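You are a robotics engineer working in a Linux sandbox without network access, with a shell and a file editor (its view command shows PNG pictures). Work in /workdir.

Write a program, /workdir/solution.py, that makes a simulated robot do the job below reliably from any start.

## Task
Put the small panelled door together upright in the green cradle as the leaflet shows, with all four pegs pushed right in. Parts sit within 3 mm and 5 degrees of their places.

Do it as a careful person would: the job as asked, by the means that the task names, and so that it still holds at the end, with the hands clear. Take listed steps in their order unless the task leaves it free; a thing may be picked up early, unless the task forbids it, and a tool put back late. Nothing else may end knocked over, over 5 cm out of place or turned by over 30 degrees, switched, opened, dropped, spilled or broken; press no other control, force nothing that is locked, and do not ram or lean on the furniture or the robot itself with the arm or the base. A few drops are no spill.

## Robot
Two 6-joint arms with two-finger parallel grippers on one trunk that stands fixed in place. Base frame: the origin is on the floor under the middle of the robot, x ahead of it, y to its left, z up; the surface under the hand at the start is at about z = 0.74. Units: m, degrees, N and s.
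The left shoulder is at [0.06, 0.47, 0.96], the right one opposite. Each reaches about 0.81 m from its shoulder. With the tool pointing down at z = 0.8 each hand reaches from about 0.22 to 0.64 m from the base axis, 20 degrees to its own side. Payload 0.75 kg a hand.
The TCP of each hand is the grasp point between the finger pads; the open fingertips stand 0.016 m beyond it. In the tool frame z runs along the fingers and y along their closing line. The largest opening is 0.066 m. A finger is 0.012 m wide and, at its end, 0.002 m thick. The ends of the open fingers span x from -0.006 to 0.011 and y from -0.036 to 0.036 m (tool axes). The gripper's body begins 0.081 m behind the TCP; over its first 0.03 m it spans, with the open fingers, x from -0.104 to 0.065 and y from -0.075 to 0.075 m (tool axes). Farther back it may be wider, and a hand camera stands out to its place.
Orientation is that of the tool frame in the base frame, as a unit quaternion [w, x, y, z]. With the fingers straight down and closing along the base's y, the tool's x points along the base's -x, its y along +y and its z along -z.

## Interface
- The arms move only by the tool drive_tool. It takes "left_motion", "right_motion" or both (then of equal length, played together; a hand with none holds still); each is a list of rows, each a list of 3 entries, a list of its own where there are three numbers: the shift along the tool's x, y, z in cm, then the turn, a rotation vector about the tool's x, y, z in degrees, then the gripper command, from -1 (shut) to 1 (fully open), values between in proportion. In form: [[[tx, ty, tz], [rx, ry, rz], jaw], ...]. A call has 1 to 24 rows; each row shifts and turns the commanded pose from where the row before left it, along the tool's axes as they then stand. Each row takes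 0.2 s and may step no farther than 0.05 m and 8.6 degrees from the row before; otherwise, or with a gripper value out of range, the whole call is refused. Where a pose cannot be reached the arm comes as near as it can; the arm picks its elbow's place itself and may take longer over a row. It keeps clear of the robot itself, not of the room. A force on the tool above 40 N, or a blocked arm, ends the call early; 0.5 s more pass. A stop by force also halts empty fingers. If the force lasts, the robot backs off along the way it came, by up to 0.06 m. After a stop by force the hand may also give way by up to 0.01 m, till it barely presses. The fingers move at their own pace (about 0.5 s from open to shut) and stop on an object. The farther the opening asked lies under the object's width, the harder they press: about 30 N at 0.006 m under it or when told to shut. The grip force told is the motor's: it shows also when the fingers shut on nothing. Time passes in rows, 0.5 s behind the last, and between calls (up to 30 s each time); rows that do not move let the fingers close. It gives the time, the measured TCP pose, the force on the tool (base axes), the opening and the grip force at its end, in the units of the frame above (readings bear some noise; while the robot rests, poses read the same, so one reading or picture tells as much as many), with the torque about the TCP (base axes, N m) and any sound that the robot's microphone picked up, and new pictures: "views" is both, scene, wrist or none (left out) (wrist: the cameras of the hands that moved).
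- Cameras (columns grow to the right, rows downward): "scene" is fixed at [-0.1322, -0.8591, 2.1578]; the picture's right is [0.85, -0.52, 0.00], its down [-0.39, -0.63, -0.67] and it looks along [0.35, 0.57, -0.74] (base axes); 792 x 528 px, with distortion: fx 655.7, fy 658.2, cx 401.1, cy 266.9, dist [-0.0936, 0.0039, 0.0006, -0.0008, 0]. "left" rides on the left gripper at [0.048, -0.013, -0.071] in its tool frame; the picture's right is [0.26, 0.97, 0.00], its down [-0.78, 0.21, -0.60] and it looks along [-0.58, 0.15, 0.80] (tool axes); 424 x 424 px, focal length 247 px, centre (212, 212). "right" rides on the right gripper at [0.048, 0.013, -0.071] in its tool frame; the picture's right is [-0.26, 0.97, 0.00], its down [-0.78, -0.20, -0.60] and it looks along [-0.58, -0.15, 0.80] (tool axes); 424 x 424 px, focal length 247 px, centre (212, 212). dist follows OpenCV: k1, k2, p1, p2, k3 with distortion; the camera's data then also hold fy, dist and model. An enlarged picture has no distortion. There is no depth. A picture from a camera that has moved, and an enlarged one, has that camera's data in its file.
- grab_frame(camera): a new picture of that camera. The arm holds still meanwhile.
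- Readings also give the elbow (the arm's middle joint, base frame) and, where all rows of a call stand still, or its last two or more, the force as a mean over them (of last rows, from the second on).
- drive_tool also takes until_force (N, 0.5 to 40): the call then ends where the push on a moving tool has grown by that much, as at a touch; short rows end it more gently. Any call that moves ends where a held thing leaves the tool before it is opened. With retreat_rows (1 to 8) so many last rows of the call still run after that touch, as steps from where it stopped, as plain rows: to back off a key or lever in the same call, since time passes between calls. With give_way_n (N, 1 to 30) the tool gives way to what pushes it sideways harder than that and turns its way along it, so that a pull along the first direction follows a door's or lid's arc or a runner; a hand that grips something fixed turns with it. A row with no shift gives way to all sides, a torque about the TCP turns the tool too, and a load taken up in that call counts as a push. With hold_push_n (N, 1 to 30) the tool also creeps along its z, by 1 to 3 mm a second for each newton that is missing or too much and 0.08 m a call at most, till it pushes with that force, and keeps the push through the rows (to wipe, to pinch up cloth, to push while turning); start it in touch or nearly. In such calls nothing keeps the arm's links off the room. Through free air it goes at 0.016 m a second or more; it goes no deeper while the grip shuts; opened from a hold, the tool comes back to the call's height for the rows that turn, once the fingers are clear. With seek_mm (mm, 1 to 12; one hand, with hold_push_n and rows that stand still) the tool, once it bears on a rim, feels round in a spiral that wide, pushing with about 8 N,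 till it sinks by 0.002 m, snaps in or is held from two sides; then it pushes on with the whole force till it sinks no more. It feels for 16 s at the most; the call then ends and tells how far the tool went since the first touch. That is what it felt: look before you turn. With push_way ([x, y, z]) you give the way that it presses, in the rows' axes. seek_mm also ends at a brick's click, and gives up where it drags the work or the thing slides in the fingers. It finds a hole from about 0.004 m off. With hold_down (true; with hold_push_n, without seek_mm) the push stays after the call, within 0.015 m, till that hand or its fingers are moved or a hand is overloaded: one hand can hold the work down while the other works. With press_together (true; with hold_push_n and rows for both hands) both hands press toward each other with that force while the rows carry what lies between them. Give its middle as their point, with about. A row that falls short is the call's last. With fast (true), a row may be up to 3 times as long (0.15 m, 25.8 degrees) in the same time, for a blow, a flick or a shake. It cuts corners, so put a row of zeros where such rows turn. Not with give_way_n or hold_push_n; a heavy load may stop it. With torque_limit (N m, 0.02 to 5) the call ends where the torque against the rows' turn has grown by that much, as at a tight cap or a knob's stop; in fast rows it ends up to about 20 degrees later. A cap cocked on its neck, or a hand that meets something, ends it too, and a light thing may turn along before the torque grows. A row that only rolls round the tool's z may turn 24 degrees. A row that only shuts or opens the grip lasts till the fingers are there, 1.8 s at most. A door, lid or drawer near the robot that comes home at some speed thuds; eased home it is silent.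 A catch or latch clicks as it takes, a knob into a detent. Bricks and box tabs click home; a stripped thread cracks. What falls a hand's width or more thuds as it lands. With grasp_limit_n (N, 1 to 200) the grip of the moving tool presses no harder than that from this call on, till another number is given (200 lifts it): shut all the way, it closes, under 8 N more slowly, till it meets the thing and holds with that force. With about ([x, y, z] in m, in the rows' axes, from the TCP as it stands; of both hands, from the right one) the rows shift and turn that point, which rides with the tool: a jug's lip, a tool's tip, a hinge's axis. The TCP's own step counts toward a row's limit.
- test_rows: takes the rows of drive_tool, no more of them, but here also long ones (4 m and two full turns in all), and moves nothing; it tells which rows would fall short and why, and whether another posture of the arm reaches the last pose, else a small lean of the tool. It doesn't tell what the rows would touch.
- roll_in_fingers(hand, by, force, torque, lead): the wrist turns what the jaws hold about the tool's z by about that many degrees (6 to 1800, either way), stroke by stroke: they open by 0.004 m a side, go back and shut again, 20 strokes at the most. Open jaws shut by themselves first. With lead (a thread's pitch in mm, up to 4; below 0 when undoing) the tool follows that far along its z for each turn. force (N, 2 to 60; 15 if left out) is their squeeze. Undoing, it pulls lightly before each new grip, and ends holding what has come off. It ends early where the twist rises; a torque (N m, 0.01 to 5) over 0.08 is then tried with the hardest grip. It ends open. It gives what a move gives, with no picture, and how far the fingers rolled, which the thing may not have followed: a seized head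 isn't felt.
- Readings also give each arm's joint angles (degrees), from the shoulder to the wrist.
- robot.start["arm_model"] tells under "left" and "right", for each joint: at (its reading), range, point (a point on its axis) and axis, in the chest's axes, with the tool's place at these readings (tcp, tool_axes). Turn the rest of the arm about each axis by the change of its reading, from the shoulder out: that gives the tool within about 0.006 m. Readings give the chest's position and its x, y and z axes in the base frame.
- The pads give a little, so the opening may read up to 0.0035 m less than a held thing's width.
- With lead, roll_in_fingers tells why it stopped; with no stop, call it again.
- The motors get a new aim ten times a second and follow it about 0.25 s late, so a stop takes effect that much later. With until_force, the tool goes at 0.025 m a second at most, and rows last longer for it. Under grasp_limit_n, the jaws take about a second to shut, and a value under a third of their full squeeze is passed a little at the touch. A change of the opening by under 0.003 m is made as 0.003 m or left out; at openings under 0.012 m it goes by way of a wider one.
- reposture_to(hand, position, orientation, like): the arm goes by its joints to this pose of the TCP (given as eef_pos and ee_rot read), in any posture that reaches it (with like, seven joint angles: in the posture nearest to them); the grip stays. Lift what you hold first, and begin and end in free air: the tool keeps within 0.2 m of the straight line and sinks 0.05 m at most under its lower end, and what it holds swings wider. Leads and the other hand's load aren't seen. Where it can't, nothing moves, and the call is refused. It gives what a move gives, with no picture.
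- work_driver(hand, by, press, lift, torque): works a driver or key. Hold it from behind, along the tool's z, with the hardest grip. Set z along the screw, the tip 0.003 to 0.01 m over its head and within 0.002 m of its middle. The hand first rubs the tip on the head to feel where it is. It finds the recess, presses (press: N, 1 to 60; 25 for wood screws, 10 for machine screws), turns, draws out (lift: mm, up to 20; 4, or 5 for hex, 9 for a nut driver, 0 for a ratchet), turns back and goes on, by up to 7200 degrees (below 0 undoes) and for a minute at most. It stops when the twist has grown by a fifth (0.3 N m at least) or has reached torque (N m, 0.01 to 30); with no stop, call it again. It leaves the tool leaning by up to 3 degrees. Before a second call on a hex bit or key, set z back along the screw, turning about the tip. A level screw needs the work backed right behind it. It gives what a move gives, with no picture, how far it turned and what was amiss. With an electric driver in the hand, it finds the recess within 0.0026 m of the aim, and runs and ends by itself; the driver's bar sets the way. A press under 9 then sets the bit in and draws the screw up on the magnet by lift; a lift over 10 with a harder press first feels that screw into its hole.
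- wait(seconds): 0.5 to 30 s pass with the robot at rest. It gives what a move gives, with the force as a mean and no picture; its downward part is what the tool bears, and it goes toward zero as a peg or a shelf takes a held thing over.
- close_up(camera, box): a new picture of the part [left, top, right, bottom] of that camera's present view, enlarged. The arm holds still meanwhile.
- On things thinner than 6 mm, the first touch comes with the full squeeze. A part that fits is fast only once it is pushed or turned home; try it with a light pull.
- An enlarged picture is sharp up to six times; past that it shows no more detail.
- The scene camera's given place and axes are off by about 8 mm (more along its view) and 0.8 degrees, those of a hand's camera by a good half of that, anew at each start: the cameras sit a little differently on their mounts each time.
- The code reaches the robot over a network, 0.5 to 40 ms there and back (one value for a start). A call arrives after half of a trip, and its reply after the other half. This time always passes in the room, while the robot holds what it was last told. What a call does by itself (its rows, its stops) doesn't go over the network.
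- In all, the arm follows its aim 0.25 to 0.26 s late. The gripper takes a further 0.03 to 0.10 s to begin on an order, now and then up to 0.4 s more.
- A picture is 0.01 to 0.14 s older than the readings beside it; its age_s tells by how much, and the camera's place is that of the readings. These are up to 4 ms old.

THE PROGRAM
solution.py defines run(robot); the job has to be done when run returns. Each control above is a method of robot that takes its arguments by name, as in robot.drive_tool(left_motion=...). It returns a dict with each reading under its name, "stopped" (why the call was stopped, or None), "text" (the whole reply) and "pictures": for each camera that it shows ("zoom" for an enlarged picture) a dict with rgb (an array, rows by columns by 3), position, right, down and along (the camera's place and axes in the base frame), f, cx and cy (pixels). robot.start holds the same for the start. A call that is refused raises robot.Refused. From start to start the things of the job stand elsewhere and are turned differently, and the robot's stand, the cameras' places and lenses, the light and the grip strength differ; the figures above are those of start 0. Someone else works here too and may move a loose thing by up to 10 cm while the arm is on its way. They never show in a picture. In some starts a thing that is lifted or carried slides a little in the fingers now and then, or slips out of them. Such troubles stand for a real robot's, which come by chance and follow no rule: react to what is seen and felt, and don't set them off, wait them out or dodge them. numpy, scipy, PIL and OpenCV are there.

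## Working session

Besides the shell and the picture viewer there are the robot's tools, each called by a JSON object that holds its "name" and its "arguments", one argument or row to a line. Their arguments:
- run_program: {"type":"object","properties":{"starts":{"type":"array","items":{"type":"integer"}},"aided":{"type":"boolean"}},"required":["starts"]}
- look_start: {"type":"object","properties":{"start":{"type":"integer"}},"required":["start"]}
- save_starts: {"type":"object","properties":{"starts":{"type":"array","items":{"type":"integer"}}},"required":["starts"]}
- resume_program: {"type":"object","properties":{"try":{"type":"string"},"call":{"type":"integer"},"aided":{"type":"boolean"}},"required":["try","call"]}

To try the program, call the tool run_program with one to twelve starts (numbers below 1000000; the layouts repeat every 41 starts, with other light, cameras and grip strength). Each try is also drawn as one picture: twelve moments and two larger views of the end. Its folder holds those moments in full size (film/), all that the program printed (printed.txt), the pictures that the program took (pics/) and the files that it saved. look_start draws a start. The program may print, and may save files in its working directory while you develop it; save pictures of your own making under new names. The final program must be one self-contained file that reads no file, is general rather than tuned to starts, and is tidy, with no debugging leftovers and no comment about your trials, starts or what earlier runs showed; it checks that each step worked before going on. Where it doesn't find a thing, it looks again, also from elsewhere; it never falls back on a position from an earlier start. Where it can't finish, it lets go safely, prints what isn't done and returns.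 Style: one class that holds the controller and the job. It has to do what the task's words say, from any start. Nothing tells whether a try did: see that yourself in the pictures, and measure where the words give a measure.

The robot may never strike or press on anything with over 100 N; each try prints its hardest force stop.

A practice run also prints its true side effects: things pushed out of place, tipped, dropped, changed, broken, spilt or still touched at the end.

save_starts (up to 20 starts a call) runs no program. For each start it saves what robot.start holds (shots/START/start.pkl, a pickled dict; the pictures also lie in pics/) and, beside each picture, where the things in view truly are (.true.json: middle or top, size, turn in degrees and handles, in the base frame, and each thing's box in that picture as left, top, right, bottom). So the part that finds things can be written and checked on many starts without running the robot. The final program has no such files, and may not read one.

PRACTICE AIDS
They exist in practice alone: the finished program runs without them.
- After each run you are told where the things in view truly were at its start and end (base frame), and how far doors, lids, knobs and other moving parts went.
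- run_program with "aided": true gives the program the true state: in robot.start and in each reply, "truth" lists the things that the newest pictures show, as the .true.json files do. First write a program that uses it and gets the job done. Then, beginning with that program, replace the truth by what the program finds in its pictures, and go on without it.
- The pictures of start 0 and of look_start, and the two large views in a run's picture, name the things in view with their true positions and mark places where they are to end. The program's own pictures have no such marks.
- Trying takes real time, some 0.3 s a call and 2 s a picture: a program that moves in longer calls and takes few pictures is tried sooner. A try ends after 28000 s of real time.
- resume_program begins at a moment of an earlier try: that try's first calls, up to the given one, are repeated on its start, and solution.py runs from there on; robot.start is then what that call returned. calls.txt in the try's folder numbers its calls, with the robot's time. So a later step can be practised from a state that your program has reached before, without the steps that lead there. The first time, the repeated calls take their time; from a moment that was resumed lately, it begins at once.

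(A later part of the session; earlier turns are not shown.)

```bash
cd /workdir/dev; cat src/h_hand.py src/i_job.py; cat tail.py x7.py x5.py mk.sh go.sh
```

```text
    # ------------------------------------------------------------ taking, handing over and letting go

    def stand_off(self, arm, tool, width, part):
        """Goes to a place in front of a grip, as far back and with the fingers as wide open as there is room for."""
        narrow, fixed = width + 2 * TAKING_SPARE, self.things([part])
        for back, opening in ((70, FULL_OPENING), (45, FULL_OPENING), (60, narrow), (BACK_OFF, narrow)):
            tools = tool @ shift(z=np.linspace(-back, -BACK_OFF, 3))
            q = self.joints(arm, tools)
            if (self.headroom(arm, tools).min() > 1 and clearance(self.body(arm, q, narrow), fixed, 4).min() >= 4
                    and clearance(self.body(arm, q[:1], opening), self.things(), 10)[0] >= 10):
                break
        self.set_jaw(arm, opening)
        return self.move(arm, q[0])

    def take(self, arm, part, grip, width):
        """Looks at a part, closes in and shuts the fingers on it; tells whether they hold it."""
        if not self.stand_off(arm, part.pose @ grip, width, part):
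            return False
        if not self.look(arm, focus=[part]) or not self.is_seen(part):
            return False
        self.set_jaw(arm, width + 2 * TAKING_SPARE)
        goal = part.pose @ grip
        for back, pace in ((BACK_OFF * 0.7, 8), (0, 3)):
            self.glide(arm, goal @ shift(z=-back), pace)
            self.settle(arm, goal @ shift(z=-back), six(1.5 if back else 0.8, 0.6), FINGERTIP, 2 if back else 4)
        tips = self.tool(arm) @ shift(*FINGERTIP)
        self.set_jaw(arm, 0)
        if not width - 3.5 < arm.opening < width + 1.5:
            self.back_off(arm, width + 2 * TAKING_SPARE)
            self.loosen([part], six(4, 3), part.pose)
            return False
        misfit = twist_of(inv(tips) @ goal @ shift(*FINGERTIP)) * [1, 0, 1, 0, 1, 0]
        if part.arm:
            part.arm.part = None
        part.arm, arm.part, arm.width = arm, part, width
        self.place_part(part, self.tool(arm) @ shift(*FINGERTIP) @ motion(misfit) @ shift(*-FINGERTIP) @ inv(grip), six(1e-2, 1e-2))
        self.loosen([part], six((0.8, 0.4, 0.8), (0.8, 0.8, 0.6)), tips)
        return True

    def back_off(self, arm, opening):
        self.set_jaw(arm, opening)
        self.glide(arm, self.tool(arm) @ shift(z=-BACK_OFF), 3)

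    def let_go(self, arm):
        part, arm.part = arm.part, None
        part.arm = None
        self.back_off(arm, arm.width + 2 * LEAVING_SPARE)

    def fetch(self, part, plan):
        """Brings a part into the hand that is to fit it; tells whether that worked."""
        arm, height = plan.holds[0][0], self.lift_height(part)
        if not self.take(arm, part, *plan.holds[0][1:]):
            return False
        self.glide(arm, shift(z=height) @ self.tool(arm), 3, touching=True)
        if plan.meeting is not None:
            taker, grip, width = plan.holds[1]
            if not self.move(arm, self.joints(arm, plan.meeting @ inv(arm.grip))) or not self.take(taker, part, grip, width):
                return False
            self.back_off(arm, arm.width + 2 * TAKING_SPARE)
            self.park(arm)
        carry = adjoint(plan.twin)
        self.spread[part.slots, :] = carry @ self.spread[part.slots, :]
        self.spread[:, part.slots] = self.spread[:, part.slots] @ carry.T
        self.place_part(part, part.pose @ inv(plan.twin))
        return True

    # ------------------------------------------------------------ fitting

    def is_seen(self, part):
        return part.support is not None and part.support > 0.5

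    def watch(self, arm, spots, heading, dip, poses):
        """Sends the free hand to where it sees spots and stays clear of the held part going through poses."""
        observer, tools = self.other(arm), np.array(poses) @ inv(arm.grip)
        swept = self.body(arm, self.joints(arm, np.concatenate([tools, tools[-1:] @ shift(z=-BACK_OFF)])))
        self.set_jaw(observer, FULL_OPENING)
        q = self.viewpoint(observer, spots, -heading * observer.side, dip, keep_clear=list(swept))
        return q is not None and self.move(observer, q)

    def steer(self, arm, pose, lead, tolerance, pace=3.0, rounds=3, touching=False):
        """Leads the held part to a pose, with most care for its point lead."""
        goal, point = pose @ inv(arm.grip), apply(arm.grip, lead)
        if abs(self.error(self.tool(arm), goal, point) / tolerance).max() > 5:
            self.glide(arm, goal, pace, point, touching)
        return self.settle(arm, goal, tolerance, point, rounds, touching)

    def sweep(self, arm, lead, reach, way, onward=0.0):
        """Rubs the held part to and fro with the wrist, which has the least friction, while the arm presses on."""
        slopes = self.slopes(arm, apply(arm.grip, lead))
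        weights = 1 / six(np.where(way, 3, 0.3), np.where(way, 0.2, 0.8))
        phase = np.linspace(0, 2 * np.pi, 21)[1:, None]
        beats = self.random.permutation([1, 2, 3])[[0, 1, 2, 2, 2, 2]] if not onward else 3
        wanted = reach * np.sin(phase * beats) * self.random.choice((-1, 1), 6)
        turns = np.linalg.lstsq(np.vstack([slopes[:, 3:] * weights[:, None], np.eye(3)]),
                                np.vstack([(wanted * weights).T, np.zeros((3, len(phase)))]), rcond=None)[0].T
        turns += np.tanh(turns / 0.05) * arm.slack[3:, 2]
        advance = np.linalg.solve(slopes, six(way, 0)) * onward * phase / phase[-1]
        self.send(arm, arm.aim + advance + np.pad(turns, ((0, 0), (3, 0))))

    def bear(self, arm, lead, force):
        """Presses the held part on with a force in N, then eases off where it has got to."""
        torque = np.degrees(force @ self.slopes(arm, apply(arm.grip, lead))[:3]) / 1000
        strained = self.aim_for(arm, arm.q, np.sign(torque)) + SOFTNESS * torque
        self.send(arm, [*np.linspace(arm.aim, strained, 9)[1:], strained, strained])
        self.note('bear', arm, self.last_rim, lead)
        self.send(arm, np.linspace(arm.aim, self.aim_for(arm, arm.q, 0), 5)[1:])
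        self.touched = True

    def enter(self, arm, rim, lead, reach, way=(0, 0, -1), tries=3, guided=False, spots=None, care=(0.5, 0.5, 0.5)):
        """Presses the held part lightly where it would stand on a rim, and feels about until it sinks in.

        The pose at the rim is given by a function. With spots, they are looked at before each new try.
        """
        way = np.array(way, float)
        tolerance = six(np.where(way, 1.2, care), 0.4)

        def depth():
            return (apply(arm.part.pose, lead) - apply(rim(), lead)) @ way

        for attempt in range(tries):
            if attempt and spots:
                self.steer(arm, shift(*-2.5 * way) @ rim(), lead, 2 * tolerance, rounds=1)
                self.inspect(arm, spots)
            if attempt or not guided:
                self.steer(arm, shift(*-2 * way) @ rim(), lead, tolerance, rounds=1 if guided else 3)
                self.note('hover', arm, rim(), lead)
            goal, point = shift(*3.5 * way) @ rim() @ inv(arm.grip), apply(arm.grip, lead)
            if depth() < -6 or guided and not attempt:
                self.glide(arm, goal, 2, point, True)
            else:
                self.nudge(arm, goal, tolerance, point, True)
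            self.note('press', arm, rim(), lead)
            self.last_rim = rim()
            if 0.3 < depth() < 1.5:
                self.nudge(arm, shift(*way) @ goal, tolerance, point, True)
                self.note('press', arm, rim(), lead)
            for growth in (0.7, 1, 1.5):
                if depth() < 1.5 and np.any(reach):
                    self.sweep(arm, lead, reach * growth, way)
                    self.note('sweep', arm, rim(), lead)
            if depth() >= 1.5:
                return True
        return False

    def misplacement(self, part, pose):
        """How far the farthest corner of a part lies from where it would at a pose, along each axis."""
        return abs(apply(part.pose, part.shape.hull) - apply(pose, part.shape.hull)).max((0, 1))

    def note(self, *a):
        pass

    # ------------------------------------------------------------ the joints of the door

    def level(self, pose, height):
        """An upright pose at a height, with the place and the heading of another."""
        return shift(pose[X, 3], pose[Y, 3], height) @ turn(Z, np.degrees(np.arctan2(-pose[X, Y], pose[Y, Y])))

    def inspect(self, arm, spots, field=70):
        """Lets both hands' cameras measure the held part against those that it is to meet."""
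        focus = [arm.part, *self.mates]
        if arm.part.kind in ('panel', 'top rail'):
            self.look(arm, spots[:1], field, focus=focus)
        return self.look(self.other(arm), spots, field, focus=focus) and self.is_seen(arm.part)

    def approach(self, arm, step, spots, heading, dip):
        """Brings the held part close to its joint in two stages, measuring it at each."""
        if not self.watch(arm, spots[:1] * 2 + spots, heading, dip, step.seat() @ np.array(step.way)):
            return False
        for way in step.way[:2]:
            self.steer(arm, step.seat() @ way, np.zeros(3), six(1.5, 0.5))
            if not self.inspect(arm, spots):
                return False
        return True

    def lower(self, arm, pose, spots, slack):
        """Takes the held part the rest of the way; tells whether it is seen to be within slack of there."""
        self.steer(arm, pose, np.zeros(3), six(np.where(abs(pose[:3, Z]) > 0.5, 0.8, 3), 1), 1.5, 2)
        self.note('lowered', arm, pose, np.zeros(3))
        self.touched = True
        if spots:
            self.inspect(arm, spots)
        return (inv(pose) @ arm.part.pose)[Z, 3] < slack

    def fit_bottom_rail(self, arm, step, lift):
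        side = self.other(arm).side
        spots = [(0, 120 * side, 50), (0, -110 * side, 50)]
        return (self.approach(arm, step, spots, 60, 35)
                and self.enter(arm, step.at(0.5, 0, 9), np.zeros(3), six((0.8, 1.2, 0), (0, 0, 0.3)), spots=spots)
                and self.lower(arm, step.seat() @ shift(z=lift), spots, 8 - lift))

    def fit_stile(self, arm, step, lift):
        lead, side = np.zeros(3), step.side
        spots, reach = [(0, HOLE_Y * side, 80)], six((1.2, 0.3, 0), 0)
        return (self.approach(arm, step, spots, 65, 20)
                and self.enter(arm, step.at(-0.1 * side, 1.8, 44), lead, reach, spots=spots)
                and self.enter(arm, step.at(-0.6 * side, 1.8, 39), lead, reach, guided=True, spots=spots)
                and self.enter(arm, step.at(0.5 * side, -0.7, 9), lead, six((1.2, 1.2, 0), 0), guided=True, spots=spots)
                and self.lower(arm, step.seat() @ shift(z=lift), spots, 5))

    def fit_peg(self, arm, step, lift):
        spots, way = [apply(step.seat(), (0, 0, 26))], (1, 0, 0)
        return (self.approach(arm, step, spots, 65, 30)
                and self.enter(arm, step.at(0, 0, 17.5), np.zeros(3), six((0, 1, 1), 0), way, spots=spots)
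                and self.enter(arm, step.at(0, 0, 11.5), np.zeros(3), six((0, 1, 1), 0), way, guided=True)
                and self.lower(arm, step.seat() @ shift(z=-1.5), None, 3))

    def fit_muntin(self, arm, step, lift):
        spots = [(0, 0, 84)]
        return (self.approach(arm, step, spots, 55, 25)
                and self.enter(arm, step.at(0, 0, 8.4), np.zeros(3), six((1.2, 0, 0), 0), spots=spots)
                and self.settle(arm, step.seat() @ shift(z=3) @ inv(arm.grip), six((2, 0.4, 2), 0.6), apply(arm.grip, np.zeros(3)))
                and self.lower(arm, step.seat() @ shift(z=lift), spots, 3))

    def fit_dark_panel(self, arm, step, lift):
        out = np.array([0, step.side, 0])
        spots, corner = [(0, 70 * step.side, 84)], -22.35 * out
        if not (self.approach(arm, step, spots, 55, 25)
                and self.enter(arm, step.at(0, -20 * step.side, 8.5), np.zeros(3), six((1.2, 0, 0), (0, 0, 0.8)), spots=spots)):
            return False
        self.steer(arm, step.seat() @ step.way[2], corner, six(1.5, 1), 2)
        stile, toe = self.mates[0], -corner
        bias = np.sign(apply(inv(step.seat()) @ stile.pose, (0, -18, 40))[X])
        for aside in (bias / 2, -bias / 2, bias, -bias):
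            entry = step.seat() @ shift(1.5 * aside) @ step.way[3]
            self.steer(arm, shift(*-7 * out) @ entry, toe, six((1.2, 1.5, 1.2), 1), 2, 2)
            self.note(f'lean {aside}', arm, entry, toe)
            self.glide(arm, entry @ inv(arm.grip), 1, apply(arm.grip, toe), True)
            self.note('slid', arm, entry, toe)
            self.inspect(arm, spots)
            self.note(f'seen {apply(inv(stile.pose) @ arm.part.pose, toe)}', arm, entry, toe)
            if apply(inv(stile.pose) @ arm.part.pose, toe)[Y] > -16.5:
                self.steer(arm, step.seat() @ step.way[-1], corner, six((2, 0.5, 1), (0.6, 0.5, 1)), 1.5)
                self.note('final', arm, step.seat() @ step.way[-1], corner)
                return True
        return False

    def fit_light_panel(self, arm, step, lift):
        lead, spots = np.zeros(3), [(0, 20 * step.side, 215)]
        muntin = self.parts[6]

        def rim():
            return shift((muntin.pose @ shift(0, 10 * step.side, 137))[X, 3] - step.seat()[X, 3]) @ step.seat() @ shift(z=137.5)

        if not (self.approach(arm, step, spots, 60, 30)
                and self.enter(arm, lambda: rim() @ shift(z=8), lead, six(0, 0), tries=6, spots=spots, care=(1, 0.4, 0))
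                and self.enter(arm, rim, lead, six(0, 0), tries=8, spots=spots, care=(0.35, 1, 0))):
            return False
        self.steer(arm, step.seat() @ shift(z=16), lead, six(1.5, 0.5), 3)
        self.note('down', arm, step.seat() @ shift(z=16), lead)
        spots = [(0, 40 * step.side, 84)]
        return (self.watch(arm, spots, 55, 25, step.seat() @ np.array(step.way))
                and self.inspect(arm, spots)
                and self.enter(arm, step.at(0, 0, 8.5), lead, six((1.2, 0, 0), (0, 0, 1)), spots=spots)
                and self.lower(arm, step.seat() @ shift(z=lift), spots, 8 - lift))

    def fit_top_rail(self, arm, step, lift):
        side, end = self.other(arm).side, np.array([0, HOLE_Y, 0])
        spots = [(0, 100 * side, 246), (0, -100 * side, 246)]

        def slanted(y, z):
            return lambda: step.seat() @ shift(0, y, 36 + z) @ turn(X, 3.5)

        if not (self.approach(arm, step, spots, 70, 25)
                and self.enter(arm, slanted(3, 7.6), -end, six(0, 0), tries=8, spots=spots, care=(0.3, 1.5, 0))):
            return False
        self.steer(arm, slanted(3, -1)(), -end, six((1.5, 1, 1), 0.5))
        self.steer(arm, slanted(-1.8, -2.5)(), end, six((1, 1, 1), 0.5))
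        self.note('shifted', arm, slanted(-1.8, -2.5)(), end)
        self.inspect(arm, spots)
        if not self.enter(arm, slanted(-1.8, -5.4), end, six(0, 0), tries=8, spots=spots, care=(0.3, 1, 0)):
            return False
        self.steer(arm, step.seat() @ shift(z=11), np.zeros(3), six(1, 0.4), 2)
        self.note('level', arm, step.seat() @ shift(z=11), np.zeros(3))
        self.inspect(arm, spots)
        return (self.enter(arm, step.at(0, 0, 7), np.zeros(3), six((1.5, 0, 0), (0, 0, 0.5)), tries=2)
                and self.lower(arm, step.seat() @ shift(z=lift), spots, 3))

    def steps(self):
        cradle, rail, top, outer_stile, inner_stile, muntin = self.parts[1:7]
        stiles, pegs = {-1: outer_stile, 1: inner_stile}, iter(self.parts[:10:-1])
        dark, light = {-1: self.parts[7], 1: self.parts[10]}, {-1: self.parts[8], 1: self.parts[9]}

        def step(part, fit, seat, way, releases=(0,), width=None, side=0, mates=()):
            return Bag(part=part, fit=fit, seat=seat, way=way, releases=releases, width=width, side=side, mates=mates,
                       at=lambda x, y, z: lambda: seat() @ shift(x, y, z))

        def on_rail(y, z):
            return self.level(rail.pose @ shift(y=y), z)

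        def along(part, y, z):
            """Where a point of a part lies along the bottom rail."""
            return apply(inv(rail.pose) @ part.pose, (0, y, z))[Y]

        def across_stiles():
            right, left = (apply(stiles[side].pose, (0, 0, 205)) for side in (-1, 1))
            return shift(*(left + right)[:2] / 2, 210) @ turn(Z, np.degrees(np.arctan2(right[X] - left[X], left[Y] - right[Y])))

        def down(*heights):
            return [shift(z=height) for height in heights]

        def peg(side, height):
            return step(next(pegs), self.fit_peg, lambda: stiles[side].pose @ turn(Z, 90 - 90 * side) @ shift(9, 0, height) @ turn(Y, -90),
                        down(32, 24, 0), side=side, mates=[stiles[side]])

        yield step(rail, self.fit_bottom_rail, lambda: self.level(cradle.pose, 36), [shift(-5, 0, 50), shift(-2.5, 0, 13), shift()], (0, 2, 4, 6))
        for side in (-1, 1):
            yield step(stiles[side], self.fit_stile, lambda: on_rail(HOLE_Y * side, 36) @ turn(Z, 90 - 90 * side),
                       [shift(0, 2, 58), shift(0, 2, 48), shift()], (0, 3), side=side)
        for side in (-1, 1):
            yield peg(side, 22)
        yield step(muntin, self.fit_muntin, lambda: on_rail((along(stiles[1], 0, 40) + along(stiles[-1], 0, 40)) / 2, 71.6), down(24, 14, 0), (0, 2))
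        for side in (-1, 1):
            leans = shift(y=-22.35 * side) @ turn(X, np.array([5.5, 8.3]) * side) @ shift(y=22.35 * side)
            yield step(dark[side], self.fit_dark_panel, lambda: on_rail(along(stiles[side], -31.6, 40), 71.5),
                       [shift(0, -20 * side, 24), shift(0, -20 * side, 14), shift(0, -20 * side, 0.4), shift(0, -4 * side, 0.4) @ leans[0], shift(z=0.2) @ leans[1]], width=44.7, side=side, mates=[stiles[side]])
        for side in (-1, 1):
            yield step(light[side], self.fit_light_panel,
                       lambda: on_rail((along(muntin, 6 * side, 140) + along(dark[side], -22.35 * side, 140)) / 2, 71.5),
                       down(160, 152, 70, 0), (4, 5, 6, 7), 44.7, side, [muntin, dark[side]])
        yield step(top, self.fit_top_rail, across_stiles, [shift(0, 3, 58) @ turn(X, 3.5), shift(0, 3, 49) @ turn(X, 3.5), shift()], (0, 3), mates=list(stiles.values()))
        for side in (-1, 1):
            yield peg(side, 192)

    def do(self, step):
        part, self.mates = step.part, step.mates
        plan = self.plan(part, step)
        if plan is None or not self.fetch(part, plan):
            return False
        arm = part.arm
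        if not self.move(arm, self.joints(arm, step.seat() @ step.way[0] @ inv(arm.grip))) or not step.fit(arm, step, plan.lift):
            return False
        self.let_go(arm)
        part.fitted = self.touched = True
        self.place_part(part, step.seat(), PLAY[part.kind])
        return all([self.look(hand, [part.pose[:3, 3]], focus=[part, *step.mates]) for hand in (arm, self.other(arm))])


# ================= development harness =================
import pickle, time, os, sys
from PIL import Image
np.set_printoptions(precision=2, suppress=True, linewidth=220)
DEG = np.array([1, 1, 1, 57.296, 57.296, 57.296])


class Spy:
    def __init__(s, robot):
        s.robot = robot; s.start = robot.start; s.Refused = robot.Refused; s.n = 0; s.pics = 0; s.last = robot.start; s.truth = robot.start.get('truth'); s.log = []
    def __getattr__(s, name):
        f = getattr(s.robot, name)
        def call(**kw):
            r = f(**kw); s.n += 1
            if 't' in r: s.last = r
            if r.get('truth'): s.truth = r['truth']
            if r.get('stopped') or 'short' in r['text']: print('  !!', s.n, name, r.get('stopped'), [l for l in r['text'].split('\n') if not l.startswith(('left_', 'right_', 'chest', 't:'))])
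            elif name in ('drive_tool', 'reposture_to', 'wait'):
                extra = [l for l in r['text'].split('\n') if l.strip() and not l.startswith(('left_', 'right_', 'chest', 't:')) and 'joints allow' not in l]
                if extra: print('  ..', s.n, name, extra)
            return r
        return call


def overlay(d, view, camera, scale=2):
    im = cv2.resize(view.rgb, None, fx=scale, fy=scale, interpolation=cv2.INTER_CUBIC)
    poses = np.array([p.pose for p in d.parts]); m = DoorBuilder.marks(d, view, camera, poses, None, 5)
    if len(m.owner):
        T = inv(camera) @ poses[m.owner]
        uv = (project(view, np.einsum('nij,nj->ni', T[:, :3, :3], m.points) + T[:, :3, 3]) + .5) * scale - .5
        for u in uv: cv2.circle(im, tuple((u * 16).round().astype(int).tolist()), 12, (0, 255, 255), -1, cv2.LINE_AA, 4)
    if view.name != 'scene' and (camera[:3, 1][2] > 0): im = im[::-1, ::-1]
    return im


class Dev(DoorBuilder):
    verbose = 1
    keep = False
    last_fit = None
    def __init__(s, robot):
        super().__init__(Spy(robot)); s.t0 = time.time(); s.moves = []; s.nlook = 0
    def say(s, *a): print(f'[{s.robot.n} t={s.robot.last.get("t", 0):.0f} r={time.time() - s.t0:.0f}]', *a, flush=True)
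    def state(s): return {k: v for k, v in s.__dict__.items() if k not in ('robot', 't0', 'moves', 'last_fit')}
    def checkpoint(s, name):
        s.keep_time()
        pickle.dump((s.robot.n, s.state()), open(f'ck_{name}.pk', 'wb')); pickle.dump(s.moves, open('moves.pk', 'wb')); s.say('CHECKPOINT', name)
    def restore(s, path):
        s.robot.n, st = pickle.load(open(path, 'rb')); s.__dict__.update(st)
        for p in s.parts: p.shape = SHAPES[p.kind]
        s.parts[1].fitted = True
        for k, p in enumerate(s.parts): p.number = k
        for p in s.parts[2:]:
            if abs(p.pose[0, 3]) < 15 and abs(p.pose[1, 3]) < 130 and not p.arm: p.fitted = True
        for a in s.arms:
            if not hasattr(a, 'drift'): a.drift = np.zeros(6); a.slack = SLACK.copy(); a.slack_spread = np.eye(4) * SLACK_DOUBT[:, None] ** 2
        s.read(s.robot.start)
    def keep_time(s): s.read(s.robot.wait(seconds=0.5))
    def learn_slack(s, arm, start, aim, way):
        s.moves.append((arm.name, start.copy(), aim.copy(), arm.q.copy(), way.copy(), 0, WEIGHTS[arm.part.kind] if arm.part else 0, s.aim_for(arm, arm.q, way)))
        super().learn_slack(arm, start, aim, way)
    def route(s, arm, goal, margin, count):
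        t = time.time(); r = super().route(arm, goal, margin, count)
        if time.time() - t > 3:
            s.say(f'slow route {time.time() - t:.1f}s', arm.name, margin, None if r is None else len(r))
            pickle.dump((s.state(), arm.name, goal, margin), open(f'route{s.robot.n:04d}_{margin:.0f}.pk', 'wb'))
        return r
    def fit(s, views, reported, camera, doubt):
        t = time.time()
        if s.keep:
            for v in views: v.maps = {}
            pickle.dump((s.state(), [Bag(**{k: x for k, x in v.__dict__.items() if k != 'image'}) for v in views], reported, camera, doubt), open(f'fit{s.robot.n:04d}.pk', 'wb'))
        r = super().fit(views, reported, camera, doubt)
        if s.last_fit is None or s.last_fit[0] is not views: s.last_fit = [views, reported, r, camera, 0]
        s.last_fit[4] += 1
        return r
    def adopt(s, r):
        s.last_fit[2] = r; super().adopt(r)
    def look(s, arm, *a, **k):
        f = (k.get('focus') or [None])[0]; was = f and f.pose; t = time.time(); camera = s.tool(arm) @ s.lens(arm)
        ok = super().look(arm, *a, **k); views, reported, r, _, dt = s.last_fit
        if r.quality:
            cam = r.poses[-1]
            if s.verbose: s.say('look', arm.name, ok, f'q={r.quality:.2f} n={dt} dt={time.time() - t:.1f} cam', twist_of(inv(camera) @ cam) * DEG, 'weak', {f'{p.kind}{i}': round(float(p.support), 2) for i, p in enumerate(s.parts) if p.support is not None and p.support < 0.55},
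                                *(['\n        focus', f.support and round(f.support, 2), s.error(was, f.pose) * DEG, 'sd', np.sqrt(np.diag(s.spread[f.slots, f.slots])) * DEG] if f else []))
            Image.fromarray(np.hstack([overlay(s, v, cam @ inv(reported) @ v.reported) for v in views])).save(f'L{s.robot.n:04d}.jpg', quality=88)
        else: s.say('look blind')
        return ok
    def note(s, tag, arm, pose, lead):
        s.say('   ', tag, s.error(pose, arm.part.pose, np.array(lead, float)) * DEG, 'F', np.array(s.robot.last[arm.name + '_force']), 'w', round(arm.opening, 1))
    def plan(s, part, step):
        t = time.time(); p = super().plan(part, step)
        if p is None: s.say('NO PLAN', part.kind)
        else: s.say('plan', part.kind, f'cost {p.cost:.1f} lift {p.lift} dt={time.time() - t:.1f}', [(a.name, w, apply(g, FINGERTIP).round(), g[:3, 2]) for a, g, w in p.holds], None if p.meeting is None else twist_of(p.meeting) * DEG)
        return p
    def move(s, arm, *a, **k):
        ok = super().move(arm, *a, **k)
        if not ok: s.say('MOVE FAILED', arm.name, a, arm.q)
        return ok
    def take(s, arm, part, grip, width):
        ok = super().take(arm, part, grip, width)
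        s.say('take', arm.name, part.kind, ok, 'support', part.support, 'opening', arm.opening, ok and twist_of(shift(*-FINGERTIP) @ arm.grip @ grip @ shift(*FINGERTIP)) * DEG)
        return ok
    def truth(s, part=None):
        """compares centres of parts with the truth, relative to the board"""
        T = s.robot.truth or []
        for t in T + (s.robot.start.get('truth') or []):
            if 'kit board' in t['name'] and not hasattr(s, 'origin'): s.origin = np.array(t['centre']) * 1000 + [50, 0, 0]; s.origin[2] = 759
        out = []
        for p in ([part] if part else s.parts[1:]):
            c = apply(p.pose, (p.shape.hull.reshape(-1, 3).min(0) + p.shape.hull.reshape(-1, 3).max(0)) / 2)
            cand = [t for t in T if p.kind in t['name'] and 'board' not in t['name']]
            if not cand or not hasattr(s, 'origin'): continue
            t = min(cand, key=lambda t: norm(np.array(t['centre']) * 1000 - s.origin - c)); tc = np.array(t['centre']) * 1000 - s.origin
            out.append(f"{p.kind} true {tc} yaw {t['yaw']} tilt {t['tilt']} est-true {c - tc} rot {(twist_of(p.pose) * DEG)[3:]}")
        return '\n      '.join(out)

def run(robot):
    d = Dev(robot)
    d.clear_the_view()
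    d.say('kit', d.locate_kit(), twist_of(inv(d.base)) * DEG)
    for arm in d.arms:
        d.say('survey', d.survey(arm), arm.model * np.r_[DEG, np.ones(6), DEG])
    d.say(d.truth())
    d.checkpoint('survey')
    for k, step in enumerate(d.steps()):
        ok = d.do(step); d.say('STEP', k, ok, d.truth(step.part))
        d.checkpoint(f'{k}' if ok else 'fail')
        if not ok: break
    else:
        for arm in d.arms: d.park(arm)
    d.picture('scene')
    d.keep_time()

def run(robot):
    d = Dev(robot); d.restore(CK)
    for k, step in enumerate(d.steps()):
        if k < FIRST: continue
        if k > LAST: break
        ok = d.do(step); d.say('STEP', k, ok, d.truth(step.part))
        d.checkpoint(f'{k}' if ok else 'fail')
        if not ok: break
    d.keep_time()
#!/bin/bash
cd /workdir/dev
cat src/*.py > sol.py
if [ -n "$1" ]; then cat sol.py tail.py $1.py > ../solution.py; else cp sol.py ../solution.py; fi
python3 -c "import ast;ast.parse(open('../solution.py').read())"; wc -l sol.py
#!/bin/bash
# go.sh xN checkpoint first last
cd /workdir/dev; ./mk.sh $1
echo "CK, FIRST, LAST = '/workdir/runs/$2', $3, $4" >> ../solution.py
```

```bash
cd /workdir/runs; ls -d 025*; cat /workdir/dev/scan.py; d=$(ls -d 025*start3* | head -1); ls $d | head -80; grep -n "STEP 1" -A70 $d/printed.txt | cut -c1-260
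```

```text
025_start11
025_start12
025_start13
025_start14
025_start15
025_start16
025_start2
025_start3
025_start6
025_start7
025_start8
025_start9
import sys,re,glob
import numpy as np
for f in sys.argv[1:]:
    L=[l.rstrip() for l in open(f+'/printed.txt') if 'joints allow' not in l or '!!' in l or l.count('"')>2 or l.count("', ")>0]
    print('==',f); step=[]; n=0
    for i,l in enumerate(L):
        if '!!' in l or '  .. ' in l or 'FAILED' in l or 'NO PLAN' in l or 'slow route' in l or 'blind' in l or 'False' in l or 'Error' in l or 'Traceback' in l or 'FIND' in l: print('   ',l[:230])
        m=re.match(r'\s+focus (\S+) \[(.*?)\]',l)
        if m:
            v=np.array(m.group(2).split(),float)
            if (abs(v[:3]).max()>3 or abs(v[3:]).max()>3): print('   ',L[i-1][:120],'|',l.strip()[:80])
        m=re.search(r'look \w+ True q=(\S+) n=\d+ dt=\S+ cam \[(.*?)\]',l)
        if m and n>0:
            v=np.array(m.group(2).split(),float)
            if float(m.group(1))<0.7 or abs(v[:3]).max()>2.5: print('    cam?',l[:150])
        m=re.search(r'\]     (hover|press|sweep|slid|bear)',l)
        if m: step.append(m.group(1)[0])
        m=re.search(r't=(\d+).*STEP (\d+) (\w+)',l)
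        if 'CHECKPOINT survey' in l: n=1
        if m: print(f'  step {m.group(2)} t={m.group(1)} {m.group(3)}',''.join(step), re.findall(r'est-true (\[.*?\])',l)); step=[]
L0007.jpg
L0009.jpg
L0011.jpg
L0013.jpg
L0016.jpg
L0020.jpg
L0022.jpg
L0025.jpg
L0027.jpg
L0029.jpg
L0031.jpg
L0034.jpg
L0039.jpg
L0042.jpg
L0047.jpg
L0061.jpg
L0065.jpg
L0075.jpg
L0079.jpg
L0081.jpg
L0086.jpg
L0099.jpg
L0116.jpg
L0119.jpg
L0125.jpg
L0129.jpg
L0131.jpg
L0135.jpg
L0150.jpg
L0153.jpg
L0165.jpg
L0174.jpg
calls.txt
ck_0.pk
ck_1.pk
ck_fail.pk
ck_survey.pk
film
film.png
moves.pk
pics
printed.txt
solution.py
62:[131 t=315 r=422] STEP 1 True 
63-[132 t=317 r=423] CHECKPOINT 1
64-[132 t=317 r=423] plan stile cost 3.5 lift 0.0 dt=0.2 [('left', np.float64(20.0), array([ 0.,  0., 75.]), array([ 0.  , -0.71, -0.71]))] None
65-[135 t=325 r=430] look left True q=0.78 n=3 dt=2.0 cam [ 0.14  0.44 -0.34  0.06 -0.01 -0.04] weak {'peg14': 0.53} 
66-        focus 0.81 [ 0.48  1.55  0.34  0.65 -0.24  0.84] sd [0.23 0.57 0.24 0.28 0.07 0.27]
67-[142 t=340 r=443] take left stile True support 0.806060606060606 opening 19.400000000000002 [-0.64 -0.   -0.26 -0.   -0.05  0.  ]
68-[150 t=362 r=469] look right True q=0.87 n=1 dt=1.9 cam [ 0.12 -0.27 -0.15  0.03  0.05 -0.01] weak {'muntin6': 0.38, 'peg13': 0.45, 'peg14': 0.54} 
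69-        focus 0.84 [ 0.86  0.9   0.08  0.32 -0.09 -0.08] sd [0.2  0.43 0.16 0.36 0.18 0.15]
70-[153 t=365 r=475] look right True q=0.85 n=1 dt=1.6 cam [-0.05 -0.39 -0.25  0.01  0.06  0.01] weak {'peg13': 0.45, 'peg14': 0.46} 
71-        focus 0.82 [ 0.11  0.12 -0.13 -0.02  0.03  0.04] sd [0.15 0.34 0.13 0.3  0.15 0.11]
72-[156 t=371 r=483]     hover [ 0.3  -0.53  2.93 -0.18 -0.02 -0.13] F [ 2.1 -0.8 -1. ] w 19.4
73-[157 t=373 r=487]     press [ 0.11 -0.37 -3.02 -0.13  0.06 -0.15] F [ 1.2 -0.7  2.1] w 19.4
74-[158 t=375 r=490]     press [ 0.21  0.02 -2.59 -0.19 -0.03  0.07] F [ 1.6 -0.5  1.5] w 19.4
75-[159 t=380 r=500]     press [ 0.93 -1.93  7.21 -1.01 -0.15 -0.01] F [-2.9  4.1  9.7] w 19.4
76-[160 t=385 r=508]     sweep [ 1.64 -2.44  7.13 -1.14 -0.29  0.14] F [-4.   5.6  9.8] w 19.4
77-[161 t=389 r=515]     sweep [ 1.48 -2.54  7.01 -1.14 -0.19  0.08] F [-3.5  4.8 10. ] w 19.4
78-[162 t=394 r=523]     sweep [ 2.39 -2.46  7.1  -1.01 -0.42  0.32] F [-4.6  2.7  8. ] w 19.4
79-[165 t=396 r=529] look right True q=0.88 n=3 dt=2.4 cam [-0.56 -0.04  0.25 -0.02  0.08 -0.03] weak {'peg13': 0.45} 
80-        focus 0.87 [-0.42  2.03  1.79  0.97  0.08 -0.31] sd [0.19 0.46 0.22 0.34 0.17 0.16]
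81-[167 t=402 r=538]     hover [ 1.05 -0.48  8.67 -0.79 -0.31 -0.22] F [-3.9  3.9  2.6] w 19.4
82-[168 t=405 r=543]     press [ 1.3  -0.87  8.51 -0.96 -0.41 -0.12] F [-4.8  6.2 12. ] w 19.4
83-[169 t=410 r=550]     sweep [ 1.56 -1.29  8.44 -1.1  -0.3   0.12] F [-4.7  6.7 12.7] w 19.4
84-[170 t=414 r=558]     sweep [ 1.54 -1.47  8.4  -1.04 -0.18 -0.07] F [-7.7  6.9 13.3] w 19.4
85-[171 t=419 r=566]     sweep [ 1.96 -1.45  8.19 -0.88 -0.42  0.07] F [-4.9  4.8 12.1] w 19.5
86-[174 t=421 r=572] look right True q=0.88 n=3 dt=2.4 cam [-0.32 -0.12  0.33 -0.04  0.04 -0.01] weak {'peg13': 0.55} 
87-        focus 0.86 [-1.49  1.37  1.67  1.46  0.99 -0.35] sd [0.2  0.48 0.23 0.33 0.17 0.16]
88-[176 t=427 r=581]     hover [ 0.52 -1.35  9.6  -0.75  0.03 -0.08] F [-6.6  3.8  7. ] w 19.5
89-[177 t=430 r=586]     press [ 0.95 -2.53  9.42 -1.38 -0.02  0.19] F [-4.7  7.3 14.2] w 19.5
90-[178 t=434 r=592]     sweep [ 1.72 -2.94  9.82 -1.42 -0.32  0.16] F [-4.3  6.3 15.3] w 19.5
91-[179 t=439 r=600]     sweep [ 1.26 -3.02  9.6  -1.36 -0.07  0.34] F [-4.3  6.1 14.4] w 19.5
92-[180 t=444 r=605]     sweep [ 1.17 -3.06  9.47 -1.18 -0.2   0.26] F [-3.9  5.6 13.4] w 19.5
93-[180 t=444 r=605] STEP 2 False 
94-[181 t=444 r=607] CHECKPOINT fail
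```

```bash
cd /workdir/dev; cat stack.py; python3 stack.py ../runs/025_start3/L0153.jpg ../runs/025_start3/L0174.jpg;  grep -n "STEP 1" -A40 ../runs/025_start11/printed.txt | cut -c1-200; grep -E "press|sweep|hover" ../runs/025_start16/printed.txt | head -40
```

```text
import sys
from PIL import Image
ims=[Image.open(f) for f in sys.argv[1:]]
W=max(i.width for i in ims); im=Image.new('RGB',(W,sum(i.height for i in ims))); y=0
for i in ims: im.paste(i,(0,y)); y+=i.height
k=min(1,1500/max(im.size)); im.resize((int(im.width*k),int(im.height*k)),Image.LANCZOS).save('/workdir/m.png')
61:[139 t=323 r=425] STEP 1 True 
62-[140 t=325 r=426] CHECKPOINT 1
63-[140 t=325 r=426] plan stile cost 3.6 lift 0.0 dt=0.3 [('left', np.float64(20.0), array([ 0.,  0., 75.]), array([ 0.  , -0.71, -0.71]))] None
64-[144 t=335 r=435] look left True q=0.84 n=1 dt=1.9 cam [ 0.29 -0.55  0.05 -0.03 -0.08 -0.06] weak {'panel8': 0.42, 'panel9': 0.33, 'panel10': 0.5} 
65-        focus 0.89 [ 0.03  0.02  0.03  0.01 -0.04 -0.  ] sd [0.09 0.14 0.07 0.06 0.05 0.1 ]
66-[148 t=344 r=441] take left stile True support 0.8888888888888888 opening 19.400000000000002 [0.39 0.   0.11 0.   0.02 0.  ]
67-[157 t=367 r=472] look right True q=0.82 n=1 dt=1.8 cam [-0.16 -0.19 -0.14 -0.04  0.13  0.07] weak {'muntin6': 0.45} 
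68-        focus 0.72 [ 0.62  2.24 -0.6   0.79 -0.33  0.33] sd [0.27 0.57 0.2  0.47 0.26 0.19]
69-[160 t=370 r=478] look right True q=0.79 n=2 dt=2.6 cam [-0.46 -0.2  -0.6  -0.    0.04  0.03] weak {'peg13': 0.54} 
70-        focus 0.78 [ 0.08 -0.23  0.13 -0.1   0.11 -0.02] sd [0.2  0.42 0.15 0.39 0.22 0.13]
71-[161 t=373 r=483]     hover [ 0.15  0.45  2.15 -0.12  0.11 -0.11] F [-0.7  0.7 -0.7] w 19.4
72-[162 t=375 r=487]     press [ 0.04  0.67 -2.71  0.07  0.05 -0.15] F [ 1.4 -0.2  1.5] w 19.4
73-[163 t=377 r=489]     press [ 0.7   0.1  -5.53 -0.05 -0.    0.22] F [ 2.4 -1.1  0.6] w 19.4
74-[164 t=382 r=496]     press [ 0.65 -0.49  1.88 -0.5  -0.12  0.22] F [-1.4  1.3  4.9] w 19.4
75-[165 t=386 r=503]     sweep [ 0.81 -1.44  1.58 -0.58 -0.2   0.15] F [-5.3  2.4  4.7] w 19.4
76-[166 t=391 r=510]     sweep [ 0.67 -1.54  1.6  -0.58 -0.2   0.  ] F [-4.6  2.   4.5] w 19.4
77-[167 t=395 r=517]     sweep [ 0.32 -1.67  1.48 -0.59 -0.01  0.1 ] F [-4.3  3.   5.3] w 19.4
78-[170 t=397 r=523] look right True q=0.84 n=3 dt=3.1 cam [-0.24 -0.26 -0.09 -0.12  0.11  0.1 ] weak {'peg13': 0.46} 
79-        focus 0.74 [-0.5   1.37  0.37 -1.04  1.14  0.58] sd [0.27 0.62 0.23 0.57 0.3  0.18]
80-[171 t=401 r=529]     hover [ 0.25  0.31  2.32 -0.09 -0.01  0.08] F [ 4.6 -1.4 -1.7] w 19.4
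81-[172 t=403 r=532]     press [ 1.6  -0.22  2.33 -0.38 -0.18  0.22] F [-3.5  2.6  5.6] w 19.4
82-[173 t=407 r=539]     sweep [ 2.2  -0.55  2.05 -0.79 -0.11  0.26] F [0.2 2.4 7.1] w 19.4
83-[174 t=412 r=545]     sweep [ 2.11 -0.51  2.03 -0.81  0.08  0.2 ] F [0.7 1.  5.7] w 19.4
84-[175 t=417 r=553]     sweep [ 2.38 -0.27  1.82 -0.72  0.02  0.2 ] F [1.5 0.8 7.3] w 19.4
85-[178 t=418 r=557] look right True q=0.89 n=1 dt=1.3 cam [-0.39  0.06  0.21 -0.04  0.14  0.04] weak {'peg13': 0.54, 'peg14': 0.54} 
86-        focus 0.87 [ 0.06  0.13 -0.02  0.13 -0.09 -0.03] sd [0.19 0.43 0.2  0.33 0.18 0.13]
87-[180 t=422 r=563]     hover [ 0.35  2.27  2.68  0.14 -0.01  0.13] F [-3.6  0.9 -1.5] w 19.4
88-[181 t=425 r=566]     press [ 1.28  1.8   1.6   0.02 -0.08  0.34] F [-4.   2.9  5.5] w 19.4
89-[182 t=429 r=571]     sweep [ 2.26  1.01  1.52 -0.38 -0.15  0.31] F [-0.3  3.1  6.4] w 19.4
90-[183 t=434 r=579]     sweep [ 2.29  0.66  1.52 -0.48 -0.14  0.11] F [-4.9  3.3  6.2] w 19.4
91-[184 t=438 r=585]     sweep [ 2.6   0.44  1.44 -0.56 -0.11  0.36] F [-2.1  3.3  7. ] w 19.4
92-[184 t=438 r=585] STEP 2 False 
93-[185 t=439 r=586] CHECKPOINT fail
[69 t=186 r=250]     hover [-0.44 -0.2   2.17  0.02 -0.11 -0.22] F [ 2.9 -1.8 -1.8] w 19.4
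[70 t=188 r=252]     press [-0.97  0.29 -2.93  0.12  0.08 -0.02] F [-4.9  3.1 -0.4] w 19.4
[120 t=306 r=415]     hover [-0.15 -0.31  2.96  0.04 -0.02  0.08] F [-0.3 -0.9 -1.2] w 35.3
[121 t=308 r=418]     press [ 0.45  0.05 -2.13  0.14 -0.22  0.11] F [-1.3 -1.4  2. ] w 35.3
[122 t=310 r=421]     press [ 1.48  1.45  2.62  0.58 -0.54  0.01] F [-3.8 -5.9  3.3] w 35.3
[123 t=315 r=429]     sweep [ 1.24  0.99 -1.49  0.33 -0.48 -0.04] F [ 0.  -1.1  0.7] w 35.3
[124 t=319 r=436]     sweep [ 1.34  0.92 -1.4   0.27 -0.6  -0.09] F [-1.8 -2.4  0.5] w 35.3
[125 t=324 r=444]     sweep [ 1.82  1.09 -1.59  0.22 -0.56  0.05] F [ 0.1 -1.6  0.9] w 35.3
[126 t=329 r=453]     press [ 4.17 -0.55  7.07  0.02 -1.31 -0.26] F [-6.9 -9.7  7.3] w 35.3
[127 t=333 r=462]     sweep [ 5.    0.62  6.06  0.24 -1.27 -0.43] F [-3.6 -4.9  5.9] w 35.3
[128 t=338 r=470]     sweep [ 3.04  0.57  0.57  0.52 -0.53 -0.33] F [ 0.8 -0.7  0.7] w 35.3
[129 t=343 r=479]     sweep [ 2.79  0.64 -0.3   0.32 -0.77 -0.26] F [ 0.7 -0.6  0.1] w 35.3
[133 t=348 r=489]     hover [-0.26 -1.26  2.99 -0.18 -0.08 -0.11] F [-1.4 -2.2  0.3] w 35.3
[134 t=350 r=492]     press [ 0.31 -0.7  -3.12 -0.19 -0.13 -0.21] F [-5.5 -5.9  2.1] w 35.3
[168 t=414 r=575]     hover [-0.05  0.04  2.69 -0.01  0.11  0.13] F [-0.4 -0.2 -1.1] w 35.5
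[169 t=416 r=578]     press [ 0.39 -0.51 -3.1  -0.16 -0.12  0.12] F [ 0.2 -0.2  2.2] w 35.5
[170 t=418 r=581]     press [ 0.37 -0.37 -3.2  -0.03 -0.09  0.17] F [ 1.5 -1.2  2.6] w 35.5
[171 t=423 r=589]     press [-0.41  0.78 -4.03  0.27 -0.05  0.18] F [-3.8  4.8  2.2] w 35.5
[208 t=497 r=668]     hover [-1.68 -0.16  1.01  0.06 -0.04 -0.17] F [ 2.2 -4.  -1.5] w 12.5
[209 t=500 r=671]     press [ 2.64 -0.05 -0.68 -0.04  0.01  0.04] F [-5.3  8.4  2.5] w 12.5
[210 t=502 r=674]     press [ 2.04  0.19 -0.48  0.05  0.3  -0.07] F [-4.6  7.2  2.5] w 12.5
[245 t=574 r=760]     hover [-1.26 -0.06  0.77 -0.3  -0.19  0.22] F [-0.8 -0.4 -0.5] w 12.7
[246 t=577 r=763]     press [ 1.13 -1.02 -1.02  0.16  0.17 -0.02] F [-6.2  5.2  3.4] w 12.7
[247 t=579 r=765]     press [ 1.47 -0.96 -0.78  0.24  0.23 -0.1 ] F [-5.3  3.  -0.3] w 12.7
[248 t=583 r=771]     sweep [ 6.94 -0.75  0.9  -0.38 -0.1  -0.08] F [ 0.2 -0.3 -1.3] w 12.7
[249 t=585 r=774]     press [ 2.14  0.05 -0.95 -0.29 -0.1   0.15] F [-3.9  4.2  2.3] w 12.7
[284 t=665 r=854]     hover [-0.51  0.7   1.15  0.43 -0.02 -0.06] F [-0.1  0.2 -0.2] w 29.0
[285 t=667 r=857]     press [ 0.08  0.35 -3.9   0.46 -0.17 -0.05] F [-2.3  2.9  1.9] w 29.0
[333 t=762 r=948]     hover [-0.18 -0.38  1.8  -0.21  0.02 -0.09] F [-1.1 -3.1 -0.4] w 43.9
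[334 t=765 r=951]     press [ 0.48 -0.52 -2.5  -0.29 -0.05 -0.18] F [-0.5  1.1  1.7] w 43.9
[399 t=909 r=1095]     hover [-0.18  0.39  2.28  0.13  0.13  0.15] F [ 0.6  0.7 -0.5] w 43.9
[400 t=911 r=1097]     press [ 0.25 -0.94 -2.69 -0.08  0.02  0.09] F [1.1 0.1 1.3] w 43.9
[448 t=1004 r=1188]     hover [ 0.69  0.52  0.41  0.19 -0.1  -0.11] F [1.9 5.9 1. ] w 43.9
[449 t=1006 r=1190]     press [ 0.56  0.33 -3.03  0.09 -0.02 -0.05] F [ 5.6 12.5  2. ] w 43.9
[452 t=1012 r=1196]     hover [ 0.19  0.12  1.64 -0.17  0.08  0.16] F [-2.2 -4.7 -2.9] w 43.9
[453 t=1014 r=1198]     press [ 0.57  0.66  3.66  0.23 -0.07 -0.1 ] F [3.  4.1 2. ] w 43.9
[460 t=1019 r=1206]     hover [ 0.64 -0.48  1.51  0.04 -0.1  -0.04] F [ 0.5  0.1 -1. ] w 43.9
[461 t=1022 r=1208]     press [ 0.95  0.22 -1.11  0.1  -0.16  0.02] F [2.7 4.4 2.5] w 43.9
[462 t=1024 r=1210]     press [ 1.2   0.44 -1.18  0.22 -0.21 -0.02] F [ 5.9 10.3  2.4] w 43.9
[469 t=1029 r=1219]     hover [0.19 0.39 1.15 0.15 0.02 0.14] F [ 0.3  0.1 -1.4] w 43.9
```

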